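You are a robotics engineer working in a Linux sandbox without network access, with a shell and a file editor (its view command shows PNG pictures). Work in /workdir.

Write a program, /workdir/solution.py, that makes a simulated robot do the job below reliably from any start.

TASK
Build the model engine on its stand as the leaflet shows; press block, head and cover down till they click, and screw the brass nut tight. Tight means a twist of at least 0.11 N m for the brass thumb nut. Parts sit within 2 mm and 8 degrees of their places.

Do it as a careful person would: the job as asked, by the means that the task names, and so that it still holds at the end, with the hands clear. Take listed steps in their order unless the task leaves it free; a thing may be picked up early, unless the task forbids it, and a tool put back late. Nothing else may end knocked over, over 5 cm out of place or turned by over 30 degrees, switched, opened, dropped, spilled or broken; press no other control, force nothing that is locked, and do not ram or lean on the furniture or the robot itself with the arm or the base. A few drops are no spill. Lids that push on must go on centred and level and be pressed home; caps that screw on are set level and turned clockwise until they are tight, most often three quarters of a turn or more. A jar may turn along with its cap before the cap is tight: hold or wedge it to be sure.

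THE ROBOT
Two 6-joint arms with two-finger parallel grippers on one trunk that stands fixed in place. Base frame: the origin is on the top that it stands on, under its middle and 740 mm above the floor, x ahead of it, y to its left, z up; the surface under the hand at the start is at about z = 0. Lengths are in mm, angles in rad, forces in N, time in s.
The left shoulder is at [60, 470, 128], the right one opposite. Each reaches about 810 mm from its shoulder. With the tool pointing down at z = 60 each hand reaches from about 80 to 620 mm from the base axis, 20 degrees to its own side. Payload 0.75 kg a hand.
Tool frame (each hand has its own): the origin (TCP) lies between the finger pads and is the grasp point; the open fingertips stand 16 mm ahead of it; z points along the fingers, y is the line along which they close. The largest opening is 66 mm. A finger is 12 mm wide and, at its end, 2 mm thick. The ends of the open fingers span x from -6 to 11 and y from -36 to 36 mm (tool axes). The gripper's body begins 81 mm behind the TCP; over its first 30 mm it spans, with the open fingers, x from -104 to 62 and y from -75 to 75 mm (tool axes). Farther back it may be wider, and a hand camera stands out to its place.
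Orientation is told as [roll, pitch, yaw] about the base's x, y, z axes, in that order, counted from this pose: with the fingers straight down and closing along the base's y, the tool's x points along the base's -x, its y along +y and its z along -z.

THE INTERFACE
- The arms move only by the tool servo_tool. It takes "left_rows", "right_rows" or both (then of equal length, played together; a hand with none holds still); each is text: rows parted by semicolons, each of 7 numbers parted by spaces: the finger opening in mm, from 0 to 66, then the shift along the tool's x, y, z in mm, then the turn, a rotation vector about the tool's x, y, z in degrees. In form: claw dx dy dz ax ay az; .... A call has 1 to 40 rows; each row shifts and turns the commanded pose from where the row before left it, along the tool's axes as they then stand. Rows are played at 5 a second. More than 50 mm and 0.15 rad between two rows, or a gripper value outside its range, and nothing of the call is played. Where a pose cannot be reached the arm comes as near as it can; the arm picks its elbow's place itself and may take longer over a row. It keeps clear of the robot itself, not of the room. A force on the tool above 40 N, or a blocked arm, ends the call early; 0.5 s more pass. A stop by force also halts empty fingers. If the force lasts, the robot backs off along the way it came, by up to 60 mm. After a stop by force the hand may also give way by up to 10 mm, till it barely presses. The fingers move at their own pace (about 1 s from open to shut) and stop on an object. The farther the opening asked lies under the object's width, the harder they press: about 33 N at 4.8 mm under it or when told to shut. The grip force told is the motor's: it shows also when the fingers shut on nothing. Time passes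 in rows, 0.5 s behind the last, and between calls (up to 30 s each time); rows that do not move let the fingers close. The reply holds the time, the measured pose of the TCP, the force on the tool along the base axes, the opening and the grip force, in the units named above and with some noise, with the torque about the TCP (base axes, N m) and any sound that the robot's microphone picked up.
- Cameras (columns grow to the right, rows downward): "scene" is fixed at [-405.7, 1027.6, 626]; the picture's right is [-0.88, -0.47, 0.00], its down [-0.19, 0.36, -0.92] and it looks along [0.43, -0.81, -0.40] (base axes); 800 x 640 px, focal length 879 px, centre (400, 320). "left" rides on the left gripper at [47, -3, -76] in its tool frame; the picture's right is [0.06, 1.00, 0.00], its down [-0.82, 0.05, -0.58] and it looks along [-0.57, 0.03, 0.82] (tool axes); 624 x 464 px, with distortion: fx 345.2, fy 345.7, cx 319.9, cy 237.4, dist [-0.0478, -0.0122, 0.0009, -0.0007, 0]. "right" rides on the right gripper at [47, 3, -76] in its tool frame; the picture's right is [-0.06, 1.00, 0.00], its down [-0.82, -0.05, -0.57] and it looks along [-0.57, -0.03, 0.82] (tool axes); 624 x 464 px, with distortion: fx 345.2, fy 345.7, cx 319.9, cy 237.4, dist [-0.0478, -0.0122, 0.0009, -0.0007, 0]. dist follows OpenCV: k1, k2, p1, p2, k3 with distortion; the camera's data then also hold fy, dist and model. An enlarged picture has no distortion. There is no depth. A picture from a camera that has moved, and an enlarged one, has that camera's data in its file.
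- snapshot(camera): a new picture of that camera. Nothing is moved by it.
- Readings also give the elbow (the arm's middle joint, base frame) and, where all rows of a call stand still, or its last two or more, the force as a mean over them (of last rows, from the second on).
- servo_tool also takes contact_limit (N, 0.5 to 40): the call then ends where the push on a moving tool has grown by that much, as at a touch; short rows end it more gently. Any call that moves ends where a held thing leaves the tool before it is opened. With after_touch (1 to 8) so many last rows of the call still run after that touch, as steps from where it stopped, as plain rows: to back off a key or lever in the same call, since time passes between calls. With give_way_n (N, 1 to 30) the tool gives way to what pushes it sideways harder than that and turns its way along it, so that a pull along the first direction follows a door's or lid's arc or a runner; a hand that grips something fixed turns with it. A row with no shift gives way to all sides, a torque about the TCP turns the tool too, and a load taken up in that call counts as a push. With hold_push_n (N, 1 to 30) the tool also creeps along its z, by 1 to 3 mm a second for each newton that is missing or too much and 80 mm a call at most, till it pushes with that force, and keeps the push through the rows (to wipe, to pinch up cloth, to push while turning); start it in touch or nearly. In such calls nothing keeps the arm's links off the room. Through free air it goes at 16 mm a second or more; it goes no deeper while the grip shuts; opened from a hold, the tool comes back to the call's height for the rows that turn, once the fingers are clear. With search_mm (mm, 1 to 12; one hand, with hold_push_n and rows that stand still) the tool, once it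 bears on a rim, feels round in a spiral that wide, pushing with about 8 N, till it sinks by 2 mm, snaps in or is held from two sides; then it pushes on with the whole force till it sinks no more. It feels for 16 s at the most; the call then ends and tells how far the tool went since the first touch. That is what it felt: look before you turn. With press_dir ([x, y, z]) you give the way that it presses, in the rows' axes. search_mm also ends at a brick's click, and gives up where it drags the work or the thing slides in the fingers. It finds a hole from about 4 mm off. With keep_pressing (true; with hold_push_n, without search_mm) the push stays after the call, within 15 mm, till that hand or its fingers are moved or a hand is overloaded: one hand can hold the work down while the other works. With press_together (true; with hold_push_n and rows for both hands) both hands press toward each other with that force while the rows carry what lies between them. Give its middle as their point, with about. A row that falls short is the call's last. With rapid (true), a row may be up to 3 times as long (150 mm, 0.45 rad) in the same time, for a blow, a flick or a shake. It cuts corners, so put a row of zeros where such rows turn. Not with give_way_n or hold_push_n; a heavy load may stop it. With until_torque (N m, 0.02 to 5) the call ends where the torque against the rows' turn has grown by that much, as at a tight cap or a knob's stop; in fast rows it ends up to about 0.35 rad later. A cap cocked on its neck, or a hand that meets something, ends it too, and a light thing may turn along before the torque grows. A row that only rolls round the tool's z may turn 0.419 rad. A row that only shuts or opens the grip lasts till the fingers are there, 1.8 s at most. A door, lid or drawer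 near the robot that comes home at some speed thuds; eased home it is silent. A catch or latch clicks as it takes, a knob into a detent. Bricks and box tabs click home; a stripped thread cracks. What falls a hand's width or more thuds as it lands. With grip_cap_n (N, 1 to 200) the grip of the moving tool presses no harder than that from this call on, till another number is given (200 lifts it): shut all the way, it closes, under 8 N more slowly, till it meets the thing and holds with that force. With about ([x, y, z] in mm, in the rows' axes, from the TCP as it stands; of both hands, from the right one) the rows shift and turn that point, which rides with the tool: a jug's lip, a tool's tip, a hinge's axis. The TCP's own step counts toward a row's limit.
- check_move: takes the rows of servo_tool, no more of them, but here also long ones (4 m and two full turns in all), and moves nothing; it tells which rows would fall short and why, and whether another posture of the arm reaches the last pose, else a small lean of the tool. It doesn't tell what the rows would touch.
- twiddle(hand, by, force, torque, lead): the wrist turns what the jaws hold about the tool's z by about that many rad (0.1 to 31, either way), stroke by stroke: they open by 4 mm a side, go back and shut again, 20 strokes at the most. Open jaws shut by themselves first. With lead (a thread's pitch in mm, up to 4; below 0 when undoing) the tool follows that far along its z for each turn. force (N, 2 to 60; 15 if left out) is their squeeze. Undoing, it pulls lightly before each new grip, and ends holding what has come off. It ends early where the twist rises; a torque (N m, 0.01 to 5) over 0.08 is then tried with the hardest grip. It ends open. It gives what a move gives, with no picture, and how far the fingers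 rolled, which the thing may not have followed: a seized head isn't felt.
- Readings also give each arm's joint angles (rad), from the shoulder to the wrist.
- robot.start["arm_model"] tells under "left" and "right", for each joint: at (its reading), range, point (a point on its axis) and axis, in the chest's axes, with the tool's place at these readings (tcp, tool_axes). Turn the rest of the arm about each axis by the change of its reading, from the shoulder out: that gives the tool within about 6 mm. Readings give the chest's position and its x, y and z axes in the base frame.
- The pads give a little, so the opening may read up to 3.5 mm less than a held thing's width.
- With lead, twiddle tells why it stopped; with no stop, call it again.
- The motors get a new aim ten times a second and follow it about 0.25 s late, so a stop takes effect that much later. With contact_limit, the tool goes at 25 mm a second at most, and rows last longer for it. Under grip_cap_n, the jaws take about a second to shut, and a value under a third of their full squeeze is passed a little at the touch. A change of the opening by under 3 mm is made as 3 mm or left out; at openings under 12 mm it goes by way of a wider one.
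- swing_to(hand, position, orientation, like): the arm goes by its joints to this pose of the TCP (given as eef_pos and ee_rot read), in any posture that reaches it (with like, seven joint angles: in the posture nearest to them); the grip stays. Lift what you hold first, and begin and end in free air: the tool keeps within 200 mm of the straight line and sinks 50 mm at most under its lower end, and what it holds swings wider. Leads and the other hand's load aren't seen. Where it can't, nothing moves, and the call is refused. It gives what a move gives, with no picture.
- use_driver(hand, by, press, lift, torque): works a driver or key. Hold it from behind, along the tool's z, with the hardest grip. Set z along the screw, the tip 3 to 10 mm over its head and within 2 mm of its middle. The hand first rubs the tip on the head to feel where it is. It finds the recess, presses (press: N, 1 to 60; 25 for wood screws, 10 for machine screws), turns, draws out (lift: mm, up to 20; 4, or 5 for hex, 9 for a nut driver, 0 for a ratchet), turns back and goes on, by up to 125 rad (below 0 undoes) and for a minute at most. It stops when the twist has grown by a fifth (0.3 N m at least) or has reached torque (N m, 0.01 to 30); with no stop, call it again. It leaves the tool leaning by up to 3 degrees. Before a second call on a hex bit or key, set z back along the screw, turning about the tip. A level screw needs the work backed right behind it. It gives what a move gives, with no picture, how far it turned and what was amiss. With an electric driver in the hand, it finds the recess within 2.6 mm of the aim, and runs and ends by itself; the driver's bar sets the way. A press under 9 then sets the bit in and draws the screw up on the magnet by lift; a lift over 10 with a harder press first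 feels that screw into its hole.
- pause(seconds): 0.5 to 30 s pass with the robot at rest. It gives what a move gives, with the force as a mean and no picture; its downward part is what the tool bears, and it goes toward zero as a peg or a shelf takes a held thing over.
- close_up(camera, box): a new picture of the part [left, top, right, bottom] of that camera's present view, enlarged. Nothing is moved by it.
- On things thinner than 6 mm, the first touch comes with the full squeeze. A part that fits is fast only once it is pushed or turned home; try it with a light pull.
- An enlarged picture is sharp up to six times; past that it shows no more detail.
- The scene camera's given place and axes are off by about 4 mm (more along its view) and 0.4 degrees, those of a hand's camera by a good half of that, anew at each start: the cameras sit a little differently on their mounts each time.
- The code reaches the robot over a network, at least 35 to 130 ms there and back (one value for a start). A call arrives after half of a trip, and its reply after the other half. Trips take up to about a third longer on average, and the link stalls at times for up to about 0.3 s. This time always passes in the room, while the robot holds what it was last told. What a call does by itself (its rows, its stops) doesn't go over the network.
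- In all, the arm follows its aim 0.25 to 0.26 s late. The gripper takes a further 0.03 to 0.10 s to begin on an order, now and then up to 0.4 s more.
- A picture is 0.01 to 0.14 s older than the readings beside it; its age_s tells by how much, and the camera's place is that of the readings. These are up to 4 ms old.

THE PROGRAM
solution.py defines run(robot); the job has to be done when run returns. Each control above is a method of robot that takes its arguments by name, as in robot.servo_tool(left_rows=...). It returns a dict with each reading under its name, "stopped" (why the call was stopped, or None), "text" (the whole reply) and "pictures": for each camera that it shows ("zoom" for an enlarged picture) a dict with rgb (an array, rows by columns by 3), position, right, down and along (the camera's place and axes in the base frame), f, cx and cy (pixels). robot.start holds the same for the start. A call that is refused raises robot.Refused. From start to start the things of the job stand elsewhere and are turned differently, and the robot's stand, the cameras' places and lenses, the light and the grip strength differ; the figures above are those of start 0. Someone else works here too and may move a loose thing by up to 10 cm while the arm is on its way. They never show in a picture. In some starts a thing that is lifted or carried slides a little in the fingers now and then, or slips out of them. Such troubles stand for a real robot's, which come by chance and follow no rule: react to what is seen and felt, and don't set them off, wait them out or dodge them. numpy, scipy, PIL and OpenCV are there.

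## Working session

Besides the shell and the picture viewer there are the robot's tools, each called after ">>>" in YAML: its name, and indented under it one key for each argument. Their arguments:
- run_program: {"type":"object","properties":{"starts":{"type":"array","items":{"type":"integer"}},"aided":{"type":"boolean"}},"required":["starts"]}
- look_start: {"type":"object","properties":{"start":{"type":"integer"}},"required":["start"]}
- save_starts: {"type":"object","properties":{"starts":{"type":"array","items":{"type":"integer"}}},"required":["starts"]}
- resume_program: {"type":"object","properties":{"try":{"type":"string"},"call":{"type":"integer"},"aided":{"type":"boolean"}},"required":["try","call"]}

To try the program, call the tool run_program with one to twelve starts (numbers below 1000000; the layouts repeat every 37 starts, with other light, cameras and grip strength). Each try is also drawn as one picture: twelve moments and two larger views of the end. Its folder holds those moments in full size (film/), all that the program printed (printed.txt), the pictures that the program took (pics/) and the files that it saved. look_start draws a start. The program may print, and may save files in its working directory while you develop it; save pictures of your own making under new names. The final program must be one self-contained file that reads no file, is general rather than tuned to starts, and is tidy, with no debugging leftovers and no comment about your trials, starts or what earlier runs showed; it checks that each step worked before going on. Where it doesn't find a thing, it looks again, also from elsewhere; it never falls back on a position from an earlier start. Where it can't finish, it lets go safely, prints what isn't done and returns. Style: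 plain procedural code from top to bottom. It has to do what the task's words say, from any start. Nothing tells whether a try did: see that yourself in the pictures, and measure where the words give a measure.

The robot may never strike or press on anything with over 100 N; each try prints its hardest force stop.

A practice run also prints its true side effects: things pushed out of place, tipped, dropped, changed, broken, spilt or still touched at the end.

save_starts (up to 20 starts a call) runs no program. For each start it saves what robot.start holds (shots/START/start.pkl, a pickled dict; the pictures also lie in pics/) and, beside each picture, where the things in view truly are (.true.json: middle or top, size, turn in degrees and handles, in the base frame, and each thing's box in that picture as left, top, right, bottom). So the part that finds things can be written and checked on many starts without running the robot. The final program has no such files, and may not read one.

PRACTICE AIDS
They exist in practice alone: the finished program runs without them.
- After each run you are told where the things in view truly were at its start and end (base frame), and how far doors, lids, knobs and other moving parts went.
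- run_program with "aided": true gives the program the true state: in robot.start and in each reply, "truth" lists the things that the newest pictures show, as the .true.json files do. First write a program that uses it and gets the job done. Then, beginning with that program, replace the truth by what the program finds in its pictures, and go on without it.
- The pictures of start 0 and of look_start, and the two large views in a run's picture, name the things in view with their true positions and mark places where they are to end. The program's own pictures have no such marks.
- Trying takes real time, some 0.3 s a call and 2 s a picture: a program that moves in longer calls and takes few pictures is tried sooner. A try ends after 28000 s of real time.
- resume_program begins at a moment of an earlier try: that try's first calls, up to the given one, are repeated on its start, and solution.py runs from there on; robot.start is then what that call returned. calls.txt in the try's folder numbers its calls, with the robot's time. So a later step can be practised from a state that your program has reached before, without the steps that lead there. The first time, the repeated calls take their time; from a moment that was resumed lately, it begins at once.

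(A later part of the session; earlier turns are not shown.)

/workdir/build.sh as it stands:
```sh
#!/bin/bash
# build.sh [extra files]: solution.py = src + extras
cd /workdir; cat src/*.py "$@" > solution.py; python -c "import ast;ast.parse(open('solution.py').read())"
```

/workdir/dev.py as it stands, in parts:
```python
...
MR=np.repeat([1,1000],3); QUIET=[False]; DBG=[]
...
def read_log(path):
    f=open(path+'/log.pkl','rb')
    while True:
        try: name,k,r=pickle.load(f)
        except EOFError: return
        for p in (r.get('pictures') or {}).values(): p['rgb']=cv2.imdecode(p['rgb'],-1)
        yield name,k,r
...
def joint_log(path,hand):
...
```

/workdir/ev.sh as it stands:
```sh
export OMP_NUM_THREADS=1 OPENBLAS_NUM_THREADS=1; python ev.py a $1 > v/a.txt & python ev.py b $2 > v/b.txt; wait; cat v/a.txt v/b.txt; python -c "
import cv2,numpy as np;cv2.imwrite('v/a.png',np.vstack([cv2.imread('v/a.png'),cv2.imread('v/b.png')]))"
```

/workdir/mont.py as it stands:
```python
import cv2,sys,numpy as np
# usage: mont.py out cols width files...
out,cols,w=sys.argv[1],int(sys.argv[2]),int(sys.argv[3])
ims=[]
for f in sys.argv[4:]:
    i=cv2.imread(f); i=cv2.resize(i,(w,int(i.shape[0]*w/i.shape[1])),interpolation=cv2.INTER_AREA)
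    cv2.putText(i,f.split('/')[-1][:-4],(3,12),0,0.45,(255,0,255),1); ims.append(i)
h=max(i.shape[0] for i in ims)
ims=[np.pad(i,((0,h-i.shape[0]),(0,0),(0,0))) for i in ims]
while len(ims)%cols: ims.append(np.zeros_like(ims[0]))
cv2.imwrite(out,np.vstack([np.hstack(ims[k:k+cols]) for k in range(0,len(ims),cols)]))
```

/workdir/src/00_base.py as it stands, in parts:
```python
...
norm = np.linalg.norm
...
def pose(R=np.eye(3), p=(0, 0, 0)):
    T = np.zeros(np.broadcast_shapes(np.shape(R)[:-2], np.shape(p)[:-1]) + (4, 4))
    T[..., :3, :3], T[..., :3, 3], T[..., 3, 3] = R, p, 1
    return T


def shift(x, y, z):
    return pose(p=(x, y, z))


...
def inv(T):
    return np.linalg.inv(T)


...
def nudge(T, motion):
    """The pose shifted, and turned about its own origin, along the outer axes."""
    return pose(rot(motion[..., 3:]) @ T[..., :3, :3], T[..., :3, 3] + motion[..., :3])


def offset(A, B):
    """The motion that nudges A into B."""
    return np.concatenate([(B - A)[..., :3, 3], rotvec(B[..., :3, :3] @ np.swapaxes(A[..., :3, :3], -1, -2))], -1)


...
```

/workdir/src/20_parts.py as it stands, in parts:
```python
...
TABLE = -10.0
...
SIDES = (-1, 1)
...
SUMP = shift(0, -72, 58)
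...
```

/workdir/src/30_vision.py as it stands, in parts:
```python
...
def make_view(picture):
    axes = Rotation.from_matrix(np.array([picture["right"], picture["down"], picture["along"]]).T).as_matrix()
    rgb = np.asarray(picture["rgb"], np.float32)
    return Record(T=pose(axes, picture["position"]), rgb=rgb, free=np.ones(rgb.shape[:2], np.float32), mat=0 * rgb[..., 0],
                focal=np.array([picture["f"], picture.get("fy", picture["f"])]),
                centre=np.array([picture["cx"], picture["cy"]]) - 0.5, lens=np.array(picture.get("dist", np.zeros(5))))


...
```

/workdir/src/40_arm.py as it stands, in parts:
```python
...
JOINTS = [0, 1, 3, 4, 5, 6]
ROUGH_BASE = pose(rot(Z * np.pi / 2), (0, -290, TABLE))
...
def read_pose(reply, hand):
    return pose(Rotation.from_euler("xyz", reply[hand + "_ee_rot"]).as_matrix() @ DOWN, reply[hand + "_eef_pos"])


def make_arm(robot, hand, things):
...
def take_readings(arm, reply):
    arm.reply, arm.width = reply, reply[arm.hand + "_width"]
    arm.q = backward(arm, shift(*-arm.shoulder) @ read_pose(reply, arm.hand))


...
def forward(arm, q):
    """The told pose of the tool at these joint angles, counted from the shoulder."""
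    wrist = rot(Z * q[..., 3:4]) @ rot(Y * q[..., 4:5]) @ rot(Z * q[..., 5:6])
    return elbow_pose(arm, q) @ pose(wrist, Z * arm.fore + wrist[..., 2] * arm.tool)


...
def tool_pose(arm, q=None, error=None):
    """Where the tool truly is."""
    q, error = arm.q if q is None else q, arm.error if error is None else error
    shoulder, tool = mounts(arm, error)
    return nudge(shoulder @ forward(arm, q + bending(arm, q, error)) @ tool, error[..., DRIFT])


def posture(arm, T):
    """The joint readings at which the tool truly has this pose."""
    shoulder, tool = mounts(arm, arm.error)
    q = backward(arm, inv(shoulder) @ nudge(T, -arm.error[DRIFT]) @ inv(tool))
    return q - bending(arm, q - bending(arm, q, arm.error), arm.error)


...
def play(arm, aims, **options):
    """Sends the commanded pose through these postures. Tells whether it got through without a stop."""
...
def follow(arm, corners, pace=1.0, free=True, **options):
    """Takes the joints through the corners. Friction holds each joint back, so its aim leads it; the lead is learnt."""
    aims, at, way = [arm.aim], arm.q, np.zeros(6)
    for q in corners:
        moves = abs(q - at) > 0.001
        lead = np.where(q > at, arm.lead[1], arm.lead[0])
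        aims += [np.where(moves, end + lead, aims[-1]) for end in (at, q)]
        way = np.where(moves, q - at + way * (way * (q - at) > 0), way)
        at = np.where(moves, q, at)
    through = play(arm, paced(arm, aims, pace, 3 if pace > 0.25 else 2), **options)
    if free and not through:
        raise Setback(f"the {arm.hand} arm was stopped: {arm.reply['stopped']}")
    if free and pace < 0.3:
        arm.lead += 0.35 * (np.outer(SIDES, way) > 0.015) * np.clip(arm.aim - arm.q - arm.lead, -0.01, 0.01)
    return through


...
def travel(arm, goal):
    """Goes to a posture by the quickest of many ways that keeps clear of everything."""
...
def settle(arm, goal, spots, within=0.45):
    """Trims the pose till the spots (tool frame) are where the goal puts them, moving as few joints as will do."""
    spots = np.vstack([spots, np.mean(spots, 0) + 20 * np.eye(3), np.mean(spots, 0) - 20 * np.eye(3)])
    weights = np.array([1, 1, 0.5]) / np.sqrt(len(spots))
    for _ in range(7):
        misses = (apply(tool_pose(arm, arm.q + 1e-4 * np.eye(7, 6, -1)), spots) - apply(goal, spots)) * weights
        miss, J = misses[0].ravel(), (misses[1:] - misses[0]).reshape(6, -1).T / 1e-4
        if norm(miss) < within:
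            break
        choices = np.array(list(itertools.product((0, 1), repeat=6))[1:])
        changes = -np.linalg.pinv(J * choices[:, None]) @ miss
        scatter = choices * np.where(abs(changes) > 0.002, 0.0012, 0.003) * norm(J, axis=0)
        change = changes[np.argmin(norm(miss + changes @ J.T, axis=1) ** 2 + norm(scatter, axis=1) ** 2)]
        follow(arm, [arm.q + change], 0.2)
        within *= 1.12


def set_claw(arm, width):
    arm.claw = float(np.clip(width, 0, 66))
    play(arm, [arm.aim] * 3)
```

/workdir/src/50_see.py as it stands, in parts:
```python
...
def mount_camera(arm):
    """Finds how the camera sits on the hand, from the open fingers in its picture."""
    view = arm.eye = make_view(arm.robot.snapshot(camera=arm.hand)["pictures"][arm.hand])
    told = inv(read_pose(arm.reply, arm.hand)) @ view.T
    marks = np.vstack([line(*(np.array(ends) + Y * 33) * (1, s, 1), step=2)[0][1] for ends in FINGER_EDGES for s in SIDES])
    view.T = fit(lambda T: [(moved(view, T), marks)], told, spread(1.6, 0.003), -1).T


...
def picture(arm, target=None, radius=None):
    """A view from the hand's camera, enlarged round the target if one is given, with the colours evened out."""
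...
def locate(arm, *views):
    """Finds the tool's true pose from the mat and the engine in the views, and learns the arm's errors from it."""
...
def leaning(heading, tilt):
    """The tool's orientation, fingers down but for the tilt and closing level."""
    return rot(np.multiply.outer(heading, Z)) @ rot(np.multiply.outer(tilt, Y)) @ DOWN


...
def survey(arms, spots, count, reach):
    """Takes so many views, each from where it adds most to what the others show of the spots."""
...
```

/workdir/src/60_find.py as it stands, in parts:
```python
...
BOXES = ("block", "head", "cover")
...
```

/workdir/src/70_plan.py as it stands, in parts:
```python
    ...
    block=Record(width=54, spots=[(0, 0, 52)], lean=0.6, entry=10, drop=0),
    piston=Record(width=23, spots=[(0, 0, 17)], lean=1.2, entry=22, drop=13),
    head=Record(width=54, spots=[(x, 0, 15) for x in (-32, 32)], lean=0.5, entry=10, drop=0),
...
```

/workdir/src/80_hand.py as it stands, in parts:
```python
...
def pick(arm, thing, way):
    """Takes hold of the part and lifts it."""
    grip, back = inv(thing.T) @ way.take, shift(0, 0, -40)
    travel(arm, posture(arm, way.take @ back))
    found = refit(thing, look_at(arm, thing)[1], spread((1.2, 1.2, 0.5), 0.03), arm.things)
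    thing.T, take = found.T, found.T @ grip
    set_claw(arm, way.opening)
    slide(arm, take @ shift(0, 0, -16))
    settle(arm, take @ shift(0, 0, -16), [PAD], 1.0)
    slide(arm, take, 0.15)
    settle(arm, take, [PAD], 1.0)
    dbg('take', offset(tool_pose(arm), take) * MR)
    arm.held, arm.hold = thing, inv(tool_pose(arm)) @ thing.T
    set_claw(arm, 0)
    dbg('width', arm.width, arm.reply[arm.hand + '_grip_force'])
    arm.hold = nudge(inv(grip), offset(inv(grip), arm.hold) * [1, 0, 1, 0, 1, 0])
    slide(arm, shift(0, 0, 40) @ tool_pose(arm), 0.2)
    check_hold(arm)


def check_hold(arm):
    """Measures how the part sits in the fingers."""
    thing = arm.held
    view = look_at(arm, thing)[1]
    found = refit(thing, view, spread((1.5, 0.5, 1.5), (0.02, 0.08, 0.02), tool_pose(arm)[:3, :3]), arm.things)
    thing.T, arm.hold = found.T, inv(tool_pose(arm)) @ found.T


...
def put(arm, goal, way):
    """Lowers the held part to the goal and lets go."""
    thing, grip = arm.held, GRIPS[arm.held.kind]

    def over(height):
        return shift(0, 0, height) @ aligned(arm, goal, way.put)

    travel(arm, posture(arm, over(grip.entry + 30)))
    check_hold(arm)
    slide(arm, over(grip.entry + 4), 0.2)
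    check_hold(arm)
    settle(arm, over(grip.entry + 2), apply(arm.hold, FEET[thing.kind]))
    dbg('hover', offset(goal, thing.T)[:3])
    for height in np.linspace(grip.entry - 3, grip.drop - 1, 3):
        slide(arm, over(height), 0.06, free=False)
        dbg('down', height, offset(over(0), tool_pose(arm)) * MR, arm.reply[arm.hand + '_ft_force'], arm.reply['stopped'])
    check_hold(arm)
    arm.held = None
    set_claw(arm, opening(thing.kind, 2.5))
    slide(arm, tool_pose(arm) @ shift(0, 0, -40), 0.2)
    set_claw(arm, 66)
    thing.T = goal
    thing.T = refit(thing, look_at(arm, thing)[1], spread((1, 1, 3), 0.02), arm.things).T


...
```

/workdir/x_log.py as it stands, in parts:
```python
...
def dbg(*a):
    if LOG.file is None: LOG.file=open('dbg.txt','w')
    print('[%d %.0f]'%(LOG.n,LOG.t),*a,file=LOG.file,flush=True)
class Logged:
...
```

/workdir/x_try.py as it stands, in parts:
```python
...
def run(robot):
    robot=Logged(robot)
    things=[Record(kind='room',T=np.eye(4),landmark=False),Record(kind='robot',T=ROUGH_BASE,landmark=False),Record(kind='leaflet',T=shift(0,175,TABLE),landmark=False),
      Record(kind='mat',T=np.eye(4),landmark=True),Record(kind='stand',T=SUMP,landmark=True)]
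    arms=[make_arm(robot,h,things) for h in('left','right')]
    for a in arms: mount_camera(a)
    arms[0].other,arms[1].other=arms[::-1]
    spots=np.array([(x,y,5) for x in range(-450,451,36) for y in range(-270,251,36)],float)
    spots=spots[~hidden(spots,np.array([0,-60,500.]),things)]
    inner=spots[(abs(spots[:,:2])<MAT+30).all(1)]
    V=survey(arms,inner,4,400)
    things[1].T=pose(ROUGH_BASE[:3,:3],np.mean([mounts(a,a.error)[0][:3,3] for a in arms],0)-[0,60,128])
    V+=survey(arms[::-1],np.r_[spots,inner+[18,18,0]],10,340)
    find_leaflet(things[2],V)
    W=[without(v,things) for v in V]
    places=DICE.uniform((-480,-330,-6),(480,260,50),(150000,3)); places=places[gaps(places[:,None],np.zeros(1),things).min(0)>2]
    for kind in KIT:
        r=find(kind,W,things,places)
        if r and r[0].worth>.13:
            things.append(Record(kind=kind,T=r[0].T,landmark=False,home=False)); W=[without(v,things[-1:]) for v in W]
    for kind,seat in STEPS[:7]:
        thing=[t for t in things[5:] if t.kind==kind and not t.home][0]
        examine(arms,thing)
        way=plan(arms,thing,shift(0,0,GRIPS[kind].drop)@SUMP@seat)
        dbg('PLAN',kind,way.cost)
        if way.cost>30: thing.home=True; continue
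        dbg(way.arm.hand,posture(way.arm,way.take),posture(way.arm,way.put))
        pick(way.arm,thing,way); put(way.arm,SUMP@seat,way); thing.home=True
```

```bash
cd /workdir && cat > t1.py <<'E'
exec(open('dev.py').read())
np.set_printoptions(precision=4)
a,L=joint_log('runs/013_start10','left')
R=[c.r for c in L if c.n>45]
for k in 'right_eef_pos','right_ee_rot','right_joint angles','right_elbow','right_ft_force','right_torque': x=np.array([r[k] for r in R]); print(k,x.std(0),R[3][k])
for c in L:
    if 158<c.n<166: print(c.r['left_eef_pos'],c.r['left_ee_rot'],c.r['left_joint angles'],c.r['left_elbow'])
D=np.array([c.q-np.array(c.r['left_joint angles'])[JOINTS] for c in L]); print(D.mean(0),D.std(0))
print([ (c.q,c.r['left_joint angles']) for c in L[5:7]])
for name,k,r in read_log('runs/013_start10'):
    if name=='snapshot': p=r['pictures'][k['camera']]; print({k:v for k,v in p.items() if k!='rgb'}); break
print(L[-1].r['text'])
E
python t1.py
```

```text
right_eef_pos [0.0506 0.0466 0.081 ] [402.4, -419.6, 257.0]
right_ee_rot [0.0004 0.     0.0002] [-0.03, -0.08, 1.629]
right_joint angles [0.    0.    0.    0.    0.    0.    0.001] [0.101, -0.065, 0.0, 1.553, 0.079, 1.62, -1.522]
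right_elbow [0. 0. 0.] [99.8, -466.0, 431.0]
right_ft_force [0.5016 0.5569 0.4884] [0.0, 0.1, 0.1]
right_torque [0.0226 0.0231 0.0219] [-0.02, -0.01, 0.01]
[241.2, 27.4, 167.6] [0.024, -0.029, -1.608] [1.187, 0.398, 0.0, 1.22, -0.01, 1.487, -0.421] [123.9, 311.0, 381.0]
[240.9, 27.4, 167.7] [0.024, -0.03, -1.611] [1.187, 0.398, 0.0, 1.222, -0.01, 1.487, -0.422] [124.1, 310.8, 382.1]
[240.9, 27.4, 167.9] [0.024, -0.03, -1.602] [1.187, 0.398, 0.0, 1.222, -0.01, 1.487, -0.415] [124.1, 310.8, 382.1]
[240.5, 27.2, 168.0] [0.024, -0.032, -1.602] [1.189, 0.396, 0.0, 1.22, -0.01, 1.487, -0.414] [124.1, 310.8, 382.1]
[240.5, 27.0, 168.2] [0.026, -0.031, -1.606] [1.189, 0.396, 0.0, 1.222, -0.01, 1.485, -0.415] [124.0, 312.0, 382.0]
[240.8, 26.7, 168.1] [0.026, -0.035, -1.606] [1.189, 0.396, 0.0, 1.222, -0.01, 1.482, -0.417] [124.0, 312.0, 382.0]
[240.2, 26.7, 168.2] [0.024, -0.035, -1.606] [1.189, 0.396, 0.0, 1.222, -0.009, 1.482, -0.417] [124.0, 312.0, 382.0]
[-2.0291 -0.0001  0.0003 -0.0064 -0.0008  0.9851] [0.6914 0.001  0.0015 0.3414 0.0013 1.5208]
[(array([-0.006 , -0.1125,  1.6207, -0.1556,  1.5696,  1.4485]), [0.007, -0.113, 0.0, 1.62, 0.155, 1.569, -1.449]), (array([-1.4956, -0.0067,  1.5176,  0.1108,  1.9978,  0.3452]), [1.496, -0.007, 0.0, 1.517, -0.112, 1.998, -0.346])]
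{'position': array([267. , 159.8, 349.6]), 'right': array([-0.0557,  0.9984,  0.0119]), 'down': array([0.8217, 0.0391, 0.5686]), 'along': array([ 0.5672,  0.0415, -0.8226]), 'f': 345.2, 'cx': 319.9, 'cy': 237.4, 'fy': 345.7, 'dist': array([-0.0478, -0.0122,  0.0009, -0.0007,  0.    ]), 'model': 'radial', 'age_s': 0.048}
t: 257.5
left_eef_pos: [237.1, 25.9, 198.2]
left_ee_rot: [0.025, -0.047, -1.611]
left_ft_force: [3.5, -8.8, -0.4]
left_mean force: [2.73, -6.59, -2.03]
left_torque: [0.2, 0.0, 0.0]
left_width: 66.0
left_grip_force: 0.0
left_joint angles: [1.194, 0.384, 0.0, 1.141, -0.003, 1.564, -0.419]
left_elbow: [122.1, 314.0, 383.9]
right_eef_pos: [402.5, -419.6, 256.8]
right_ee_rot: [-0.03, -0.08, 1.629]
right_ft_force: [0.2, 0.0, 0.9]
right_mean force: [0.29, 0.04, -0.17]
right_torque: [-0.01, 0.01, -0.04]
right_width: 66.0
right_grip_force: 0.0
right_joint angles: [0.101, -0.065, 0.0, 1.553, 0.079, 1.62, -1.524]
right_elbow: [99.8, -466.0, 431.0]
left joints allow a turn about the tool's z of: [2.618, -3.316]
chest position: [0.1, 0.1, 128.1]
chest axes: [[1.0, 0.0, 0.0], [0.0, 1.0, 0.0], [0.0, 0.0, 1.0]]
```

```bash
cd /workdir && cat > t1.py <<'E'
exec(open('dev.py').read())
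np.set_printoptions(precision=3)
log=read_log('runs/013_start10'); rb=Record(start=next(log)[2]); a=make_arm(rb,'left',[]); D=[]
S=np.array([-1,1,1,-1,1,-1]); last=rb.start
for name,k,r in log:
    if 'left_eef_pos' in r: last=r
    if name=='snapshot' and k['camera']=='left':
        D.append((shift(*-a.shoulder)@read_pose(last,'left'),np.array(last['left_joint angles'])[JOINTS]*S,shift(*-a.shoulder)@make_view(r['pictures']['left']).T))
P,Q,C=map(np.array,zip(*D))
st=2*np.pi/4096
print('quant resid',(Q-np.round(Q/st)*st).std(0)*1e3)
Qr=np.round(Q/st)*st
for nm,A,B in ('pose-cam',P,C),('joints-cam',forward(a,Q),C),('jointsR-cam',forward(a,Qr),C),('jointsR-pose',forward(a,Qr),P):
    M=inv(A)@B; M0=nudge(M[0],offset(M[0],M).mean(0)); d=offset(A,B@inv(M0))*MR; print(nm,d.std(0), offset(A,B).mean(0)*MR if 'pose' in nm[-4:] else '')
print(rb.start['arm_model']['right']['axis'],rb.start['arm_model']['left']['axis'],rb.start['chest position'],a.shoulder)
E
python t1.py
```

```text
quant resid [0.475 0.417 0.4   0.428 0.478 0.454]
pose-cam [0.326 0.264 0.204 0.822 0.662 0.514] 
joints-cam [0.332 0.302 0.327 1.087 0.881 0.927] 
jointsR-cam [0.343 0.322 0.405 1.281 1.059 1.156] 
jointsR-pose [0.321 0.304 0.431 1.287 1.196 1.338] [-0.109 -0.154  0.021 -0.787 -0.053  0.758]
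[[0.0, 0.0, 1.0], [-0.7824, 0.6227, 0.0], [0.0, 0.0, 0.0], [-0.7824, 0.6227, 0.0], [0.6071, 0.7627, 0.2229], [-0.7825, 0.6226, 0.0007], [-0.0101, -0.0116, -0.9999]] [[0.0, 0.0, -1.0], [0.7719, 0.6357, 0.0], [0.0, 0.0, 0.0], [0.7719, 0.6357, 0.0], [-0.6236, 0.7572, -0.1943], [0.7719, 0.6357, 0.0], [0.0095, -0.0115, 0.9999]] [0.1, 0.1, 128.1] [ 60.1 470.1 128.1]
```

```bash
cd /workdir && python - <<'E'
s=open('src/40_arm.py').read()
s=s.replace("""        arm.lead += 0.35 * (np.outer(SIDES, way) > 0.015) * np.clip(arm.aim - arm.q - arm.lead, -0.01, 0.01)
""","""        lag = (np.outer(SIDES, way) > 0) * np.clip(arm.aim - arm.q - arm.lead, -0.015, 0.015)
        arm.lead += 0.75 * lag + 0.3 * lag[::-1]
""")
s=s.replace("weights = np.array([1, 1, 0.5])","weights = np.array([1, 1, 0.35])")
s=s.replace("""        if norm(miss) < within:
""","""        dbg('  miss %.2f' % norm(miss))
        if norm(miss) < within:
""")
s=s.replace('''def set_claw(''','''def take_command(arm):
    """Sets the commanded pose, from which all rows count, to the present one."""
    told = {name: arm.reply[f"{arm.hand}_{key}"] for name, key in
            dict(position="eef_pos", orientation="ee_rot", like="joint angles").items()}
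    arm.aim = arm.q
    take_readings(arm, arm.robot.swing_to(hand=arm.hand, **told))


def set_claw(''')
open('src/40_arm.py','w').write(s)
s=open('src/70_plan.py').read().replace("entry=22, drop=13","entry=23, drop=17"); open('src/70_plan.py','w').write(s)
s=open('src/80_hand.py').read()
s=s.replace("travel(arm, posture(arm, over(grip.entry + 30)))","travel(arm, posture(arm, over(grip.entry + 38)))")
s=s.replace("""    check_hold(arm)
    arm.held = None
""","""    if thing.kind in BOXES:
        play(arm, [arm.aim] * 13, hold_push_n=28, press_dir=(-tool_pose(arm)[2, :3]).tolist())
        dbg('press', offset(over(0), tool_pose(arm)) * MR, (arm.aim - arm.q) * 1000, {k: v for k, v in arm.reply.items() if not k.startswith(('left', 'right', 'chest', 'text'))}, arm.reply[arm.hand + '_ft_force'])
    check_hold(arm)
    arm.held = None
""")
s=s.replace("""    set_claw(arm, 66)
    thing.T = goal""","""    dbg('lead after', (arm.aim - arm.q) * 1000)
    set_claw(arm, 66)
    thing.T = goal""")
open('src/80_hand.py','w').write(s)
s=open('x_try.py').read().replace("STEPS[:7]","STEPS").replace("for a in arms: mount_camera(a)","for a in arms: mount_camera(a); take_command(a); dbg(a.aim-a.q)")
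s+="""    pickle.dump(([Record(**{k:v for k,v in vars(a).items() if k not in('robot','other','things')}) for a in arms],things),open('state.pkl','wb'))
"""
open('x_try.py','w').write(s)
E
./build.sh x_log.py x_try.py
```

```text
(no output)
```

>>> run_program:
  starts: [10,7]
  aided: true

```text
start 10: the program crashed; ended at 189 s after 122 calls; force stops 1, the hardest at 57 N; side effects: none; picture: runs/014_start10/film.png
truly, at the start (base frame, mm): crankshaft middle [285.0, 223.0, 34.0], turned -90.0 degrees; piston middle [212.0, 327.0, 23.0], turned -114.0 degrees; piston middle [212.0, 242.0, 36.0], turned -90.0 degrees; piston middle [162.0, 119.0, 23.0], turned -4.0 degrees; piston middle [455.0, 246.0, 22.0], turned -141.0 degrees; camshaft middle [258.0, -208.0, 25.0], turned -90.0 degrees; camshaft middle [308.0, -208.0, 25.0], turned -90.0 degrees; spark plug boot middle [353.0, -188.0, 23.0], turned -142.0 degrees; spark plug boot middle [474.0, -298.0, 13.0], turned 30.0 degrees; spark plug boot middle [225.0, -202.0, 23.0], turned -122.0 degrees; spark plug boot middle [212.0, -312.0, 23.0], turned 96.0 degrees; air cleaner middle [382.0, -275.0, 17.0], turned 169.0 degrees; cylinder block middle [390.0, 223.0, 48.0], turned -90.0 degrees; cylinder head middle [411.0, 45.0, 39.0], turned -90.0 degrees; cam cover middle [420.0, -135.0, 24.0], turned -90.0 degrees; brass thumb nut middle [355.0, -68.0, 17.0], turned 9.0 degrees
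truly, at the end (base frame, mm): crankshaft middle [248.0, 3.0, 69.0], turned -90.0 degrees; piston middle [212.0, 327.0, 22.0], turned -114.0 degrees; piston middle [212.0, 242.0, 36.0], turned -90.0 degrees; piston middle [162.0, 119.0, 23.0], turned -4.0 degrees; piston middle [456.0, 247.0, 22.0], turned -141.0 degrees; camshaft middle [258.0, -208.0, 25.0], turned -90.0 degrees; camshaft middle [308.0, -208.0, 25.0], turned -90.0 degrees; spark plug boot middle [353.0, -188.0, 23.0], turned -142.0 degrees; spark plug boot middle [474.0, -298.0, 13.0], turned 30.0 degrees; spark plug boot middle [225.0, -202.0, 23.0], turned -122.0 degrees; spark plug boot middle [212.0, -312.0, 23.0], turned 96.0 degrees; air cleaner middle [382.0, -275.0, 17.0], turned 169.0 degrees; cylinder block middle [322.0, 233.0, 48.0], turned -97.0 degrees; cylinder head middle [411.0, 45.0, 39.0], turned -90.0 degrees; cam cover middle [420.0, -135.0, 24.0], turned -90.0 degrees; brass thumb nut middle [355.0, -68.0, 17.0], turned 9.0 degrees
Traceback (most recent call last):
  File "solution.py", line 1379, in run
    pick(way.arm,thing,way); put(way.arm,SUMP@seat,way); thing.home=True
                             ~~~^^^^^^^^^^^^^^^^^^^^^^^
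  File "solution.py", line 1315, in put
    slide(arm, tool_pose(arm) @ shift(0, 0, -40), 0.2)
    ~~~~~^^^^^^^^^^^^^^^^^^^^^^^^^^^^^^^^^^^^^^^^^^^^^
  File "solution.py", line 694, in slide
    return follow(arm, corners, pace, **options)
  File "solution.py", line 680, in follow
    raise Setback(f"the {arm.hand} arm was stopped: {arm.reply['stopped']}")
<run_path>.Setback: the left arm was stopped: stopped in row 5 (left hand): the force on the tool passed its limit at 57 N (the readings are from after the stop); the commanded pose is now the measured one

start 7: the program crashed; ended at 205 s after 134 calls; force stops 1, the hardest at 44 N; side effects: motor board is still touched; picture: runs/014_start7/film.png
truly, at the start (base frame, mm): crankshaft middle [285.0, 223.0, 34.0], turned -90.0 degrees; piston middle [212.0, 290.0, 36.0], turned -90.0 degrees; piston middle [212.0, 242.0, 36.0], turned -90.0 degrees; piston middle [179.0, 152.0, 22.0], turned -19.0 degrees; piston middle [378.0, 324.0, 22.0], turned 81.0 degrees; camshaft middle [258.0, -208.0, 25.0], turned -90.0 degrees; camshaft middle [361.0, -148.0, 19.0], turned -87.0 degrees; spark plug boot middle [230.0, -114.0, 23.0], turned 56.0 degrees; spark plug boot middle [365.0, -26.0, 23.0], turned 74.0 degrees; spark plug boot middle [202.0, -214.0, 25.0], turned -90.0 degrees; spark plug boot middle [223.0, -258.0, 23.0], turned 0.0 degrees; air cleaner middle [442.0, -297.0, 17.0], turned -66.0 degrees; cylinder block middle [390.0, 223.0, 48.0], turned -90.0 degrees; cylinder head middle [409.0, 68.0, 39.0], turned 95.0 degrees; cam cover middle [420.0, -135.0, 24.0], turned -90.0 degrees; brass thumb nut middle [354.0, -309.0, 17.0], turned -37.0 degrees
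truly, at the end (base frame, mm): crankshaft middle [248.0, 4.0, 68.0], turned -90.0 degrees; piston middle [212.0, 290.0, 36.0], turned -90.0 degrees; piston middle [212.0, 242.0, 36.0], turned -90.0 degrees; piston middle [181.0, 151.0, 22.0], turned -19.0 degrees; piston middle [378.0, 322.0, 22.0], turned 81.0 degrees; camshaft middle [258.0, -209.0, 25.0], turned -90.0 degrees; camshaft middle [361.0, -148.0, 19.0], turned -87.0 degrees; spark plug boot middle [230.0, -114.0, 23.0], turned 56.0 degrees; spark plug boot middle [365.0, -26.0, 23.0], turned 74.0 degrees; spark plug boot middle [202.0, -214.0, 25.0], turned -90.0 degrees; spark plug boot middle [223.0, -258.0, 23.0], turned 0.0 degrees; air cleaner middle [442.0, -297.0, 17.0], turned -66.0 degrees; cylinder block middle [248.0, 4.0, 106.0], turned -90.0 degrees; cylinder head middle [409.0, 68.0, 39.0], turned 95.0 degrees; cam cover middle [420.0, -135.0, 24.0], turned -90.0 degrees; brass thumb nut middle [354.0, -309.0, 17.0], turned -37.0 degrees
Traceback (most recent call last):
  File "solution.py", line 1379, in run
    pick(way.arm,thing,way); put(way.arm,SUMP@seat,way); thing.home=True
    ~~~~^^^^^^^^^^^^^^^^^^^
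  File "solution.py", line 1261, in pick
    settle(arm, take @ shift(0, 0, -16), [PAD], 1.0)
    ~~~~~~^^^^^^^^^^^^^^^^^^^^^^^^^^^^^^^^^^^^^^^^^^
  File "solution.py", line 740, in settle
    follow(arm, [arm.q + change], 0.2)
    ~~~~~~^^^^^^^^^^^^^^^^^^^^^^^^^^^^
  File "solution.py", line 680, in follow
    raise Setback(f"the {arm.hand} arm was stopped: {arm.reply['stopped']}")
<run_path>.Setback: the left arm was stopped: stopped in row 5 (left hand): the force on the tool passed its limit at 44 N (the readings are from after the stop); the commanded pose is now the measured one
```

```bash
cd /workdir && cat > lg.sh <<'E'
#!/bin/bash
# lg.sh run from to : dbg lines by call number, good locates hidden, settle misses joined
python - "$@" <<'P'
import sys,re,glob
f=sorted(glob.glob(f'/workdir/runs/*{sys.argv[1]}/dbg.txt'))[-1]; a=int(sys.argv[2]) if len(sys.argv)>2 else 0; b=int(sys.argv[3]) if len(sys.argv)>3 else 1e9
out=''
for l in open(f):
    m=re.match(r'\[(\d+) ',l)
    if m and not a<=int(m[1])<=b: continue
    if re.search(r'locate \w+ True',l) and len(sys.argv)<5: continue
    if '  miss' in l: out=out.rstrip('\n')+' ~'+l.split()[-1]+'\n'; continue
    out+=re.sub(r' +',' ',l)[:230].rstrip()+'\n'
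print(out)
P
E
chmod +x lg.sh; ./lg.sh 014_start10; ./lg.sh 014_start7 80; python mont.py v/a.png 6 300 runs/014_start10/s00[7-9]*.jpg runs/014_start10/s01*.jpg
```

```text
[2 1] [-0. -0. -0. 0. 0. -0.]
[4 2] [ 0. -0. -0. 0. 0. -0.]
[40 81] examine crank [array([ 0.43, 0.57, 596.77, 0. ]), array([ 0.22, 0.49, 516.92, -0. ])] [ 0.03 0.04 -0.03]
[40 81] PLAN crank 10.552394788477319
[40 81] left [-0.92 0.17 2.01 0.09 1.02 0.61] [-1.22 0.7 1.02 0.03 1.51 0.37]
[43 86] refit crank 0.29 0.62 232 [ 0.29 0.11 0.12 -0.02 10.05 -4.22] ~2.48 ~3.17 ~1.51 ~0.58 ~2.08 ~1.10
[50 95] take [ 1.02 0.44 -0.3 3.99 3.32 -1.12]
[51 96] width 26.4 32.9
[54 98] refit crank 0.30 0.54 186 [-0.75 0.11 -0.42 -0.03 3.04 -3.58]
[58 104] refit crank 0.31 0.55 190 [-0.5 0.17 -0.11 0.05 -8.06 -1.8 ]
[61 106] refit crank 0.24 0.51 176 [ 0.01 -0.23 -0.1 0.02 -0.46 3.71] ~1.21 ~1.31 ~1.40 ~1.15 ~0.73 ~1.18 ~0.90
[68 114] hover [ 1.07 -0.15 13.85]
[69 117] down 9.0 [ 0.86 1.62 10.75 3.73 -7.38 3.08] [0.0, 2.2, 2.4] None
[70 118] down 4.0 [ 0.82 1.83 3.62 3.6 -9.38 3.35] [1.0, -4.9, 3.1] None
[71 120] down -1.0 [ 0.94 1.02 0.51 5.64 -11.52 4.73] [1.5, -7.2, 6.2] None
[73 120] refit crank 0.23 0.53 181 [ 0.01 -0.37 0.07 -0.04 5.26 3.4 ]
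[75 123] lead after [ -3.34 -10.27 -5.32 -2.99 -6.51 0.33]
[78 125] refit crank 0.13 0.61 241 [ 0.93 0.32 -0.04 0. -8.21 3.14]
[84 134] examine block [array([ 0.69, 0.7 , 492.51, 1. ]), array([ 0.72, 0.64, 438.84, 1. ]), array([ 0.74, 0.57, 269.79, -1. ])] [ 0.07 0.39 -1.74]
[84 134] PLAN block 2.0440750898158604
[84 134] left [-0.65 0.27 1.75 -0.03 1.08 0.95] [-1.2 0.53 1.14 -0.02 1.43 0.4 ]
[87 140] refit block -0.75 0.24 51 [ 1.95 1.04 0.21 28.24 -13.01 23.68] ~1.94 ~0.76 ~6.16 ~4.70 ~3.22 ~2.57 ~2.26 ~1.92 ~0.81
[97 152] take [ 0.1 -0.72 -1.71 37.3 10.77 -0.18]
[98 153] width 0.0 25.8
[101 155] refit block -0.09 0.20 13 [ 0.44 0.05 -0.67 -4.72 16.79 21.26]
[104 160] refit block -0.24 0.40 26 [ 1.75 -0.45 0.59 -0.11 -47.24 -0.87]
[107 162] refit block -0.08 0.35 22 [ 1.23 -0.36 1.02 14.77 -75.24 8.69] ~7.64 ~7.14 ~2.89 ~3.17 ~3.10 ~3.41 ~0.90
[114 174] hover [ 0.34 -0.39 9.92]
[115 175] down 7.0 [-0.39 0.33 5.6 -3.22 -0.46 0.1 ] [-0.4, -0.4, 3.8] None
[116 176] down 3.0 [-0.06 0.3 2.32 -5.07 1.69 -0.01] [1.4, -3.3, 3.0] None
[117 178] down -1.0 [ 0.26 -0.32 -1.5 0.71 -2.81 -0.97] [8.1, -19.5, 2.7] None
[118 181] press [ 3.71 -0.15 -32.96 18.19 -46.51 -6.3 ] [ -0.54 -23.14 -125.31 -2.36 156.76 -1.52] {'stopped': None, 't': 181.4, 'truth': [{'name': 'crankshaft', 'centre': [248.0, 4.0, 68.0], 'size': [152.0, 44.0, 44.0], 'yaw': -9
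[120 181] refit block -0.07 0.26 16 [ -4.07 0.76 2.65 12.56 145.62 22.61]

[82 134] examine block [array([ 0.7 , 0.77, 543.48, 1. ]), array([ 0.71, 0.7 , 441.92, 1. ]), array([ 0.67, 0.64, 266.22, -1. ])] [-0.17 -0.06 -0.85]
[82 134] PLAN block 2.0428281556845915
[82 134] left [-0.55 0.22 1.82 -0.24 1.01 1.06] [-1.14 0.41 1.33 -0.15 1.26 0.41]
[85 139] refit block 0.36 0.81 173 [-0.25 -0.15 0.21 -3.04 3.32 0.37] ~1.46 ~1.94 ~1.74 ~2.18 ~0.49 ~2.09 ~2.94 ~0.46
[94 150] take [-0.34 0.32 -0.44 -2.27 -2.54 -0.14]
[95 152] width 53.8 33.1
[98 154] refit block 0.30 0.72 143 [ 0.14 -0.32 -0.33 -7.66 -1.23 -3.26]
[101 159] refit block 0.38 0.72 143 [ 0.05 0.15 -0.04 2.62 -0.31 0.68]
[104 161] refit block 0.29 0.72 143 [-0.28 0.02 0.19 1.89 2.41 1.93] ~1.11 ~1.55 ~1.74 ~0.88 ~1.53 ~1.31 ~1.22
[111 170] hover [ 0.15 0.46 13.89]
[112 173] down 7.0 [ 0.1 0.39 6.73 1.12 -1.75 4.99] [0.8, -1.1, 4.2] None
[113 174] down 3.0 [-1.05 -0.47 1.65 0.86 -0.84 3.58] [2.8, -6.6, 5.4] None
[114 176] down -1.0 [-0.04 -0.3 1.92 0.96 -3.83 3.47] [-2.9, 8.2, 1.5] None
[115 179] press [ 3.13 -0.06 -4.08 9.3 -45.79 0.97] [ -0.7 8.17 -56.15 11.32 61.61 -7.98] {'stopped': None, 't': 178.7, 'heard': 'snap', 'truth': [{'name': 'crankshaft', 'centre': [248.0, 4.0, 68.0], 'size': [152.0, 44.0, 44.0], '
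[117 179] refit block 0.30 0.70 137 [ -5.92 -0.75 3.88 -13.9 52.33 0.97]
[119 183] lead after [ 8.38 -53.97 -95.58 1.94 101.18 -6.22]
[122 184] refit block 0.32 0.69 142 [ 0.02 0.77 0.43 11.08 3.18 -0.06]
[128 194] examine piston [array([ 0.63, 0.55, 104.52, 1. ]), array([ 0.66, 0.54, 101.17, 1. ]), array([ 0.63, 0.54, 102.66, 1. ])] [-1.41 0.54 -0.35]
[128 194] PLAN piston 3.8688998728485027
[128 194] left [-0.89 -0.15 2.33 -0.03 1.09 0.41] [-1.2 0.33 1.37 0.06 1.4 1.71]
[131 200] refit piston 0.62 0.76 47 [ 0.13 0.3 0.47 10.27 -8.21 0.12] ~8.77
```

View /workdir/v/a.png

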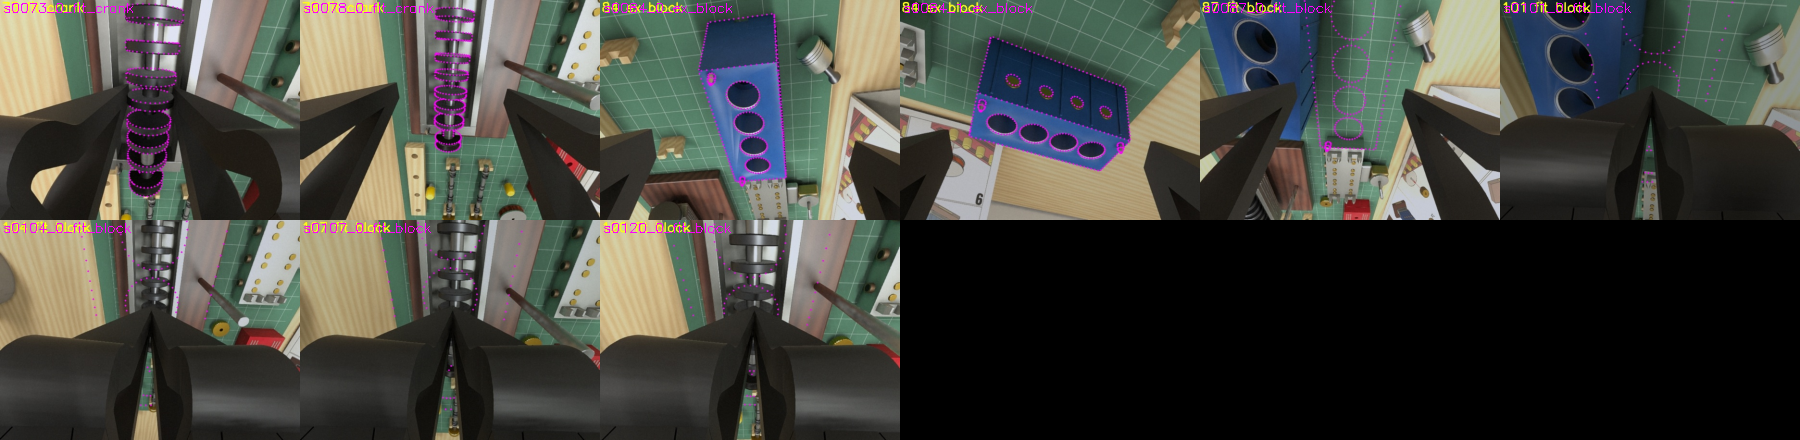

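```bash
cd /workdir
cat > x_exp.py <<'E'
def setup(robot):
    things=[Record(kind='room',T=np.eye(4),landmark=False),Record(kind='robot',T=ROUGH_BASE,landmark=False),Record(kind='leaflet',T=shift(0,175,TABLE),landmark=False),
      Record(kind='mat',T=np.eye(4),landmark=True),Record(kind='stand',T=SUMP,landmark=True)]
    arms=[make_arm(robot,h,things) for h in('left','right')]
    for a in arms: mount_camera(a); take_command(a)
    arms[0].other,arms[1].other=arms[::-1]
    return arms
def run(robot):
    robot=Logged(robot); arms=setup(robot); a=arms[0]
    spots=np.array([(x,y,5) for x in range(-300,301,36) for y in range(-150,151,36)],float)
    survey([a],spots,3,400)
    q=posture(a,pose(leaning(0,0),(0,-72,160))); travel(a,q); locate(a,picture(a)); out=[]
    amp=np.array([8,26,16,9,9,9])/1000
    for s in np.r_[np.linspace(0,1,9),np.linspace(1,-1,25),np.linspace(-1,1,25),1,1,1,np.linspace(1,-1,9),np.linspace(-1,1,9)]:
        play(a,[a.aim,(a.aim+q+s*amp)/2,q+s*amp]); v=picture(a); locate(a,v)
        out.append(Record(aim=a.aim,q=a.q,r=a.reply,T=tool_pose(a),err=a.error))
    pickle.dump(out,open('exp.pkl','wb'))
E
./build.sh x_log.py x_exp.py
```

```text
(no output)
```

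>>> run_program:
  starts: [10,7,3]
  aided: true

```text
start 10: the program ran to its end; ended at 108 s after 173 calls; force stops 0; side effects: none; picture: runs/015_start10/film.png
truly, at the start (base frame, mm): crankshaft middle [285.0, 223.0, 34.0], turned -90.0 degrees; piston middle [212.0, 327.0, 23.0], turned -114.0 degrees; piston middle [212.0, 242.0, 36.0], turned -90.0 degrees; piston middle [162.0, 119.0, 23.0], turned -4.0 degrees; piston middle [455.0, 246.0, 22.0], turned -141.0 degrees; camshaft middle [258.0, -208.0, 25.0], turned -90.0 degrees; camshaft middle [308.0, -208.0, 25.0], turned -90.0 degrees; spark plug boot middle [353.0, -188.0, 23.0], turned -142.0 degrees; spark plug boot middle [474.0, -298.0, 13.0], turned 30.0 degrees; spark plug boot middle [225.0, -202.0, 23.0], turned -122.0 degrees; spark plug boot middle [212.0, -312.0, 23.0], turned 96.0 degrees; air cleaner middle [382.0, -275.0, 17.0], turned 169.0 degrees; cylinder block middle [390.0, 223.0, 48.0], turned -90.0 degrees; cylinder head middle [411.0, 45.0, 39.0], turned -90.0 degrees; cam cover middle [420.0, -135.0, 24.0], turned -90.0 degrees; brass thumb nut middle [355.0, -68.0, 17.0], turned 9.0 degrees
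truly, at the end (base frame, mm): crankshaft middle [285.0, 223.0, 34.0], turned -90.0 degrees; piston middle [212.0, 327.0, 23.0], turned -114.0 degrees; piston middle [212.0, 242.0, 36.0], turned -90.0 degrees; piston middle [162.0, 119.0, 23.0], turned -4.0 degrees; camshaft middle [258.0, -208.0, 25.0], turned -90.0 degrees; camshaft middle [308.0, -208.0, 25.0], turned -90.0 degrees; spark plug boot middle [353.0, -188.0, 23.0], turned -142.0 degrees; spark plug boot middle [474.0, -298.0, 13.0], turned 30.0 degrees; spark plug boot middle [225.0, -202.0, 23.0], turned -122.0 degrees; spark plug boot middle [212.0, -312.0, 23.0], turned 96.0 degrees; air cleaner middle [382.0, -275.0, 17.0], turned 169.0 degrees; cylinder block middle [390.0, 223.0, 48.0], turned -90.0 degrees; cylinder head middle [411.0, 45.0, 39.0], turned -90.0 degrees; cam cover middle [420.0, -135.0, 24.0], turned -90.0 degrees; brass thumb nut middle [355.0, -68.0, 17.0], turned 9.0 degrees; engine stand middle [263.0, 5.0, 76.0], turned -90.0 degrees

start 7: the program ran to its end; ended at 114 s after 173 calls; force stops 0; side effects: none; picture: runs/015_start7/film.png
truly, at the start (base frame, mm): crankshaft middle [285.0, 223.0, 34.0], turned -90.0 degrees; piston middle [212.0, 290.0, 36.0], turned -90.0 degrees; piston middle [212.0, 242.0, 36.0], turned -90.0 degrees; piston middle [179.0, 152.0, 22.0], turned -19.0 degrees; piston middle [378.0, 324.0, 22.0], turned 81.0 degrees; camshaft middle [258.0, -208.0, 25.0], turned -90.0 degrees; camshaft middle [361.0, -148.0, 19.0], turned -87.0 degrees; spark plug boot middle [230.0, -114.0, 23.0], turned 56.0 degrees; spark plug boot middle [365.0, -26.0, 23.0], turned 74.0 degrees; spark plug boot middle [202.0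, -214.0, 25.0], turned -90.0 degrees; spark plug boot middle [223.0, -258.0, 23.0], turned 0.0 degrees; air cleaner middle [442.0, -297.0, 17.0], turned -66.0 degrees; cylinder block middle [390.0, 223.0, 48.0], turned -90.0 degrees; cylinder head middle [409.0, 68.0, 39.0], turned 95.0 degrees; cam cover middle [420.0, -135.0, 24.0], turned -90.0 degrees; brass thumb nut middle [354.0, -309.0, 17.0], turned -37.0 degrees
truly, at the end (base frame, mm): crankshaft middle [285.0, 223.0, 34.0], turned -90.0 degrees; piston middle [212.0, 290.0, 36.0], turned -90.0 degrees; piston middle [212.0, 242.0, 36.0], turned -90.0 degrees; piston middle [179.0, 152.0, 22.0], turned -19.0 degrees; piston middle [378.0, 324.0, 22.0], turned 81.0 degrees; camshaft middle [258.0, -208.0, 25.0], turned -90.0 degrees; camshaft middle [361.0, -148.0, 19.0], turned -87.0 degrees; spark plug boot middle [230.0, -114.0, 23.0], turned 56.0 degrees; spark plug boot middle [365.0, -26.0, 23.0], turned 74.0 degrees; spark plug boot middle [202.0, -214.0, 25.0], turned -90.0 degrees; spark plug boot middle [223.0, -258.0, 23.0], turned 0.0 degrees; air cleaner middle [442.0, -297.0, 17.0], turned -66.0 degrees; cylinder block middle [390.0, 223.0, 48.0], turned -90.0 degrees; cylinder head middle [409.0, 68.0, 39.0], turned 95.0 degrees; cam cover middle [420.0, -135.0, 24.0], turned -90.0 degrees; brass thumb nut middle [354.0, -309.0, 17.0], turned -37.0 degrees

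start 3: the program ran to its end; ended at 118 s after 173 calls; force stops 0; side effects: none; picture: runs/015_start3/film.png
truly, at the start (base frame, mm): crankshaft middle [313.0, 247.0, 28.0], turned 85.0 degrees; piston middle [212.0, 290.0, 36.0], turned -90.0 degrees; piston middle [212.0, 242.0, 36.0], turned -90.0 degrees; piston middle [140.0, 122.0, 11.0], turned 9.0 degrees; piston middle [364.0, -70.0, 21.0], turned -117.0 degrees; camshaft middle [199.0, -329.0, 14.0], turned -158.0 degrees; camshaft middle [308.0, -208.0, 25.0], turned -90.0 degrees; spark plug boot middle [235.0, -115.0, 23.0], turned 115.0 degrees; spark plug boot middle [157.0, -144.0, 13.0], turned -67.0 degrees; spark plug boot middle [267.0, -243.0, 23.0], turned 165.0 degrees; spark plug boot middle [235.0, -248.0, 23.0], turned -64.0 degrees; air cleaner middle [482.0, -278.0, 14.0], turned -153.0 degrees; cylinder block middle [425.0, 198.0, 37.0], turned 88.0 degrees; cylinder head middle [411.0, 45.0, 39.0], turned -90.0 degrees; cam cover middle [420.0, -135.0, 24.0], turned -90.0 degrees; brass thumb nut middle [294.0, -303.0, 17.0], turned 100.0 degrees
truly, at the end (base frame, mm): crankshaft middle [313.0, 247.0, 28.0], turned 85.0 degrees; piston middle [212.0, 290.0, 36.0], turned -90.0 degrees; piston middle [212.0, 242.0, 36.0], turned -90.0 degrees; piston middle [140.0, 122.0, 11.0], turned 9.0 degrees; camshaft middle [199.0, -329.0, 14.0], turned -158.0 degrees; camshaft middle [308.0, -208.0, 25.0], turned -90.0 degrees; spark plug boot middle [235.0, -115.0, 23.0], turned 115.0 degrees; spark plug boot middle [157.0, -144.0, 13.0], turned -67.0 degrees; spark plug boot middle [267.0, -243.0, 23.0], turned 165.0 degrees; spark plug boot middle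 [235.0, -248.0, 23.0], turned -64.0 degrees; air cleaner middle [482.0, -278.0, 14.0], turned -153.0 degrees; cylinder block middle [425.0, 198.0, 37.0], turned 88.0 degrees; cylinder head middle [411.0, 45.0, 39.0], turned -90.0 degrees; cam cover middle [420.0, -135.0, 24.0], turned -90.0 degrees; brass thumb nut middle [294.0, -303.0, 17.0], turned 100.0 degrees; engine stand middle [263.0, 5.0, 76.0], turned -90.0 degrees
```

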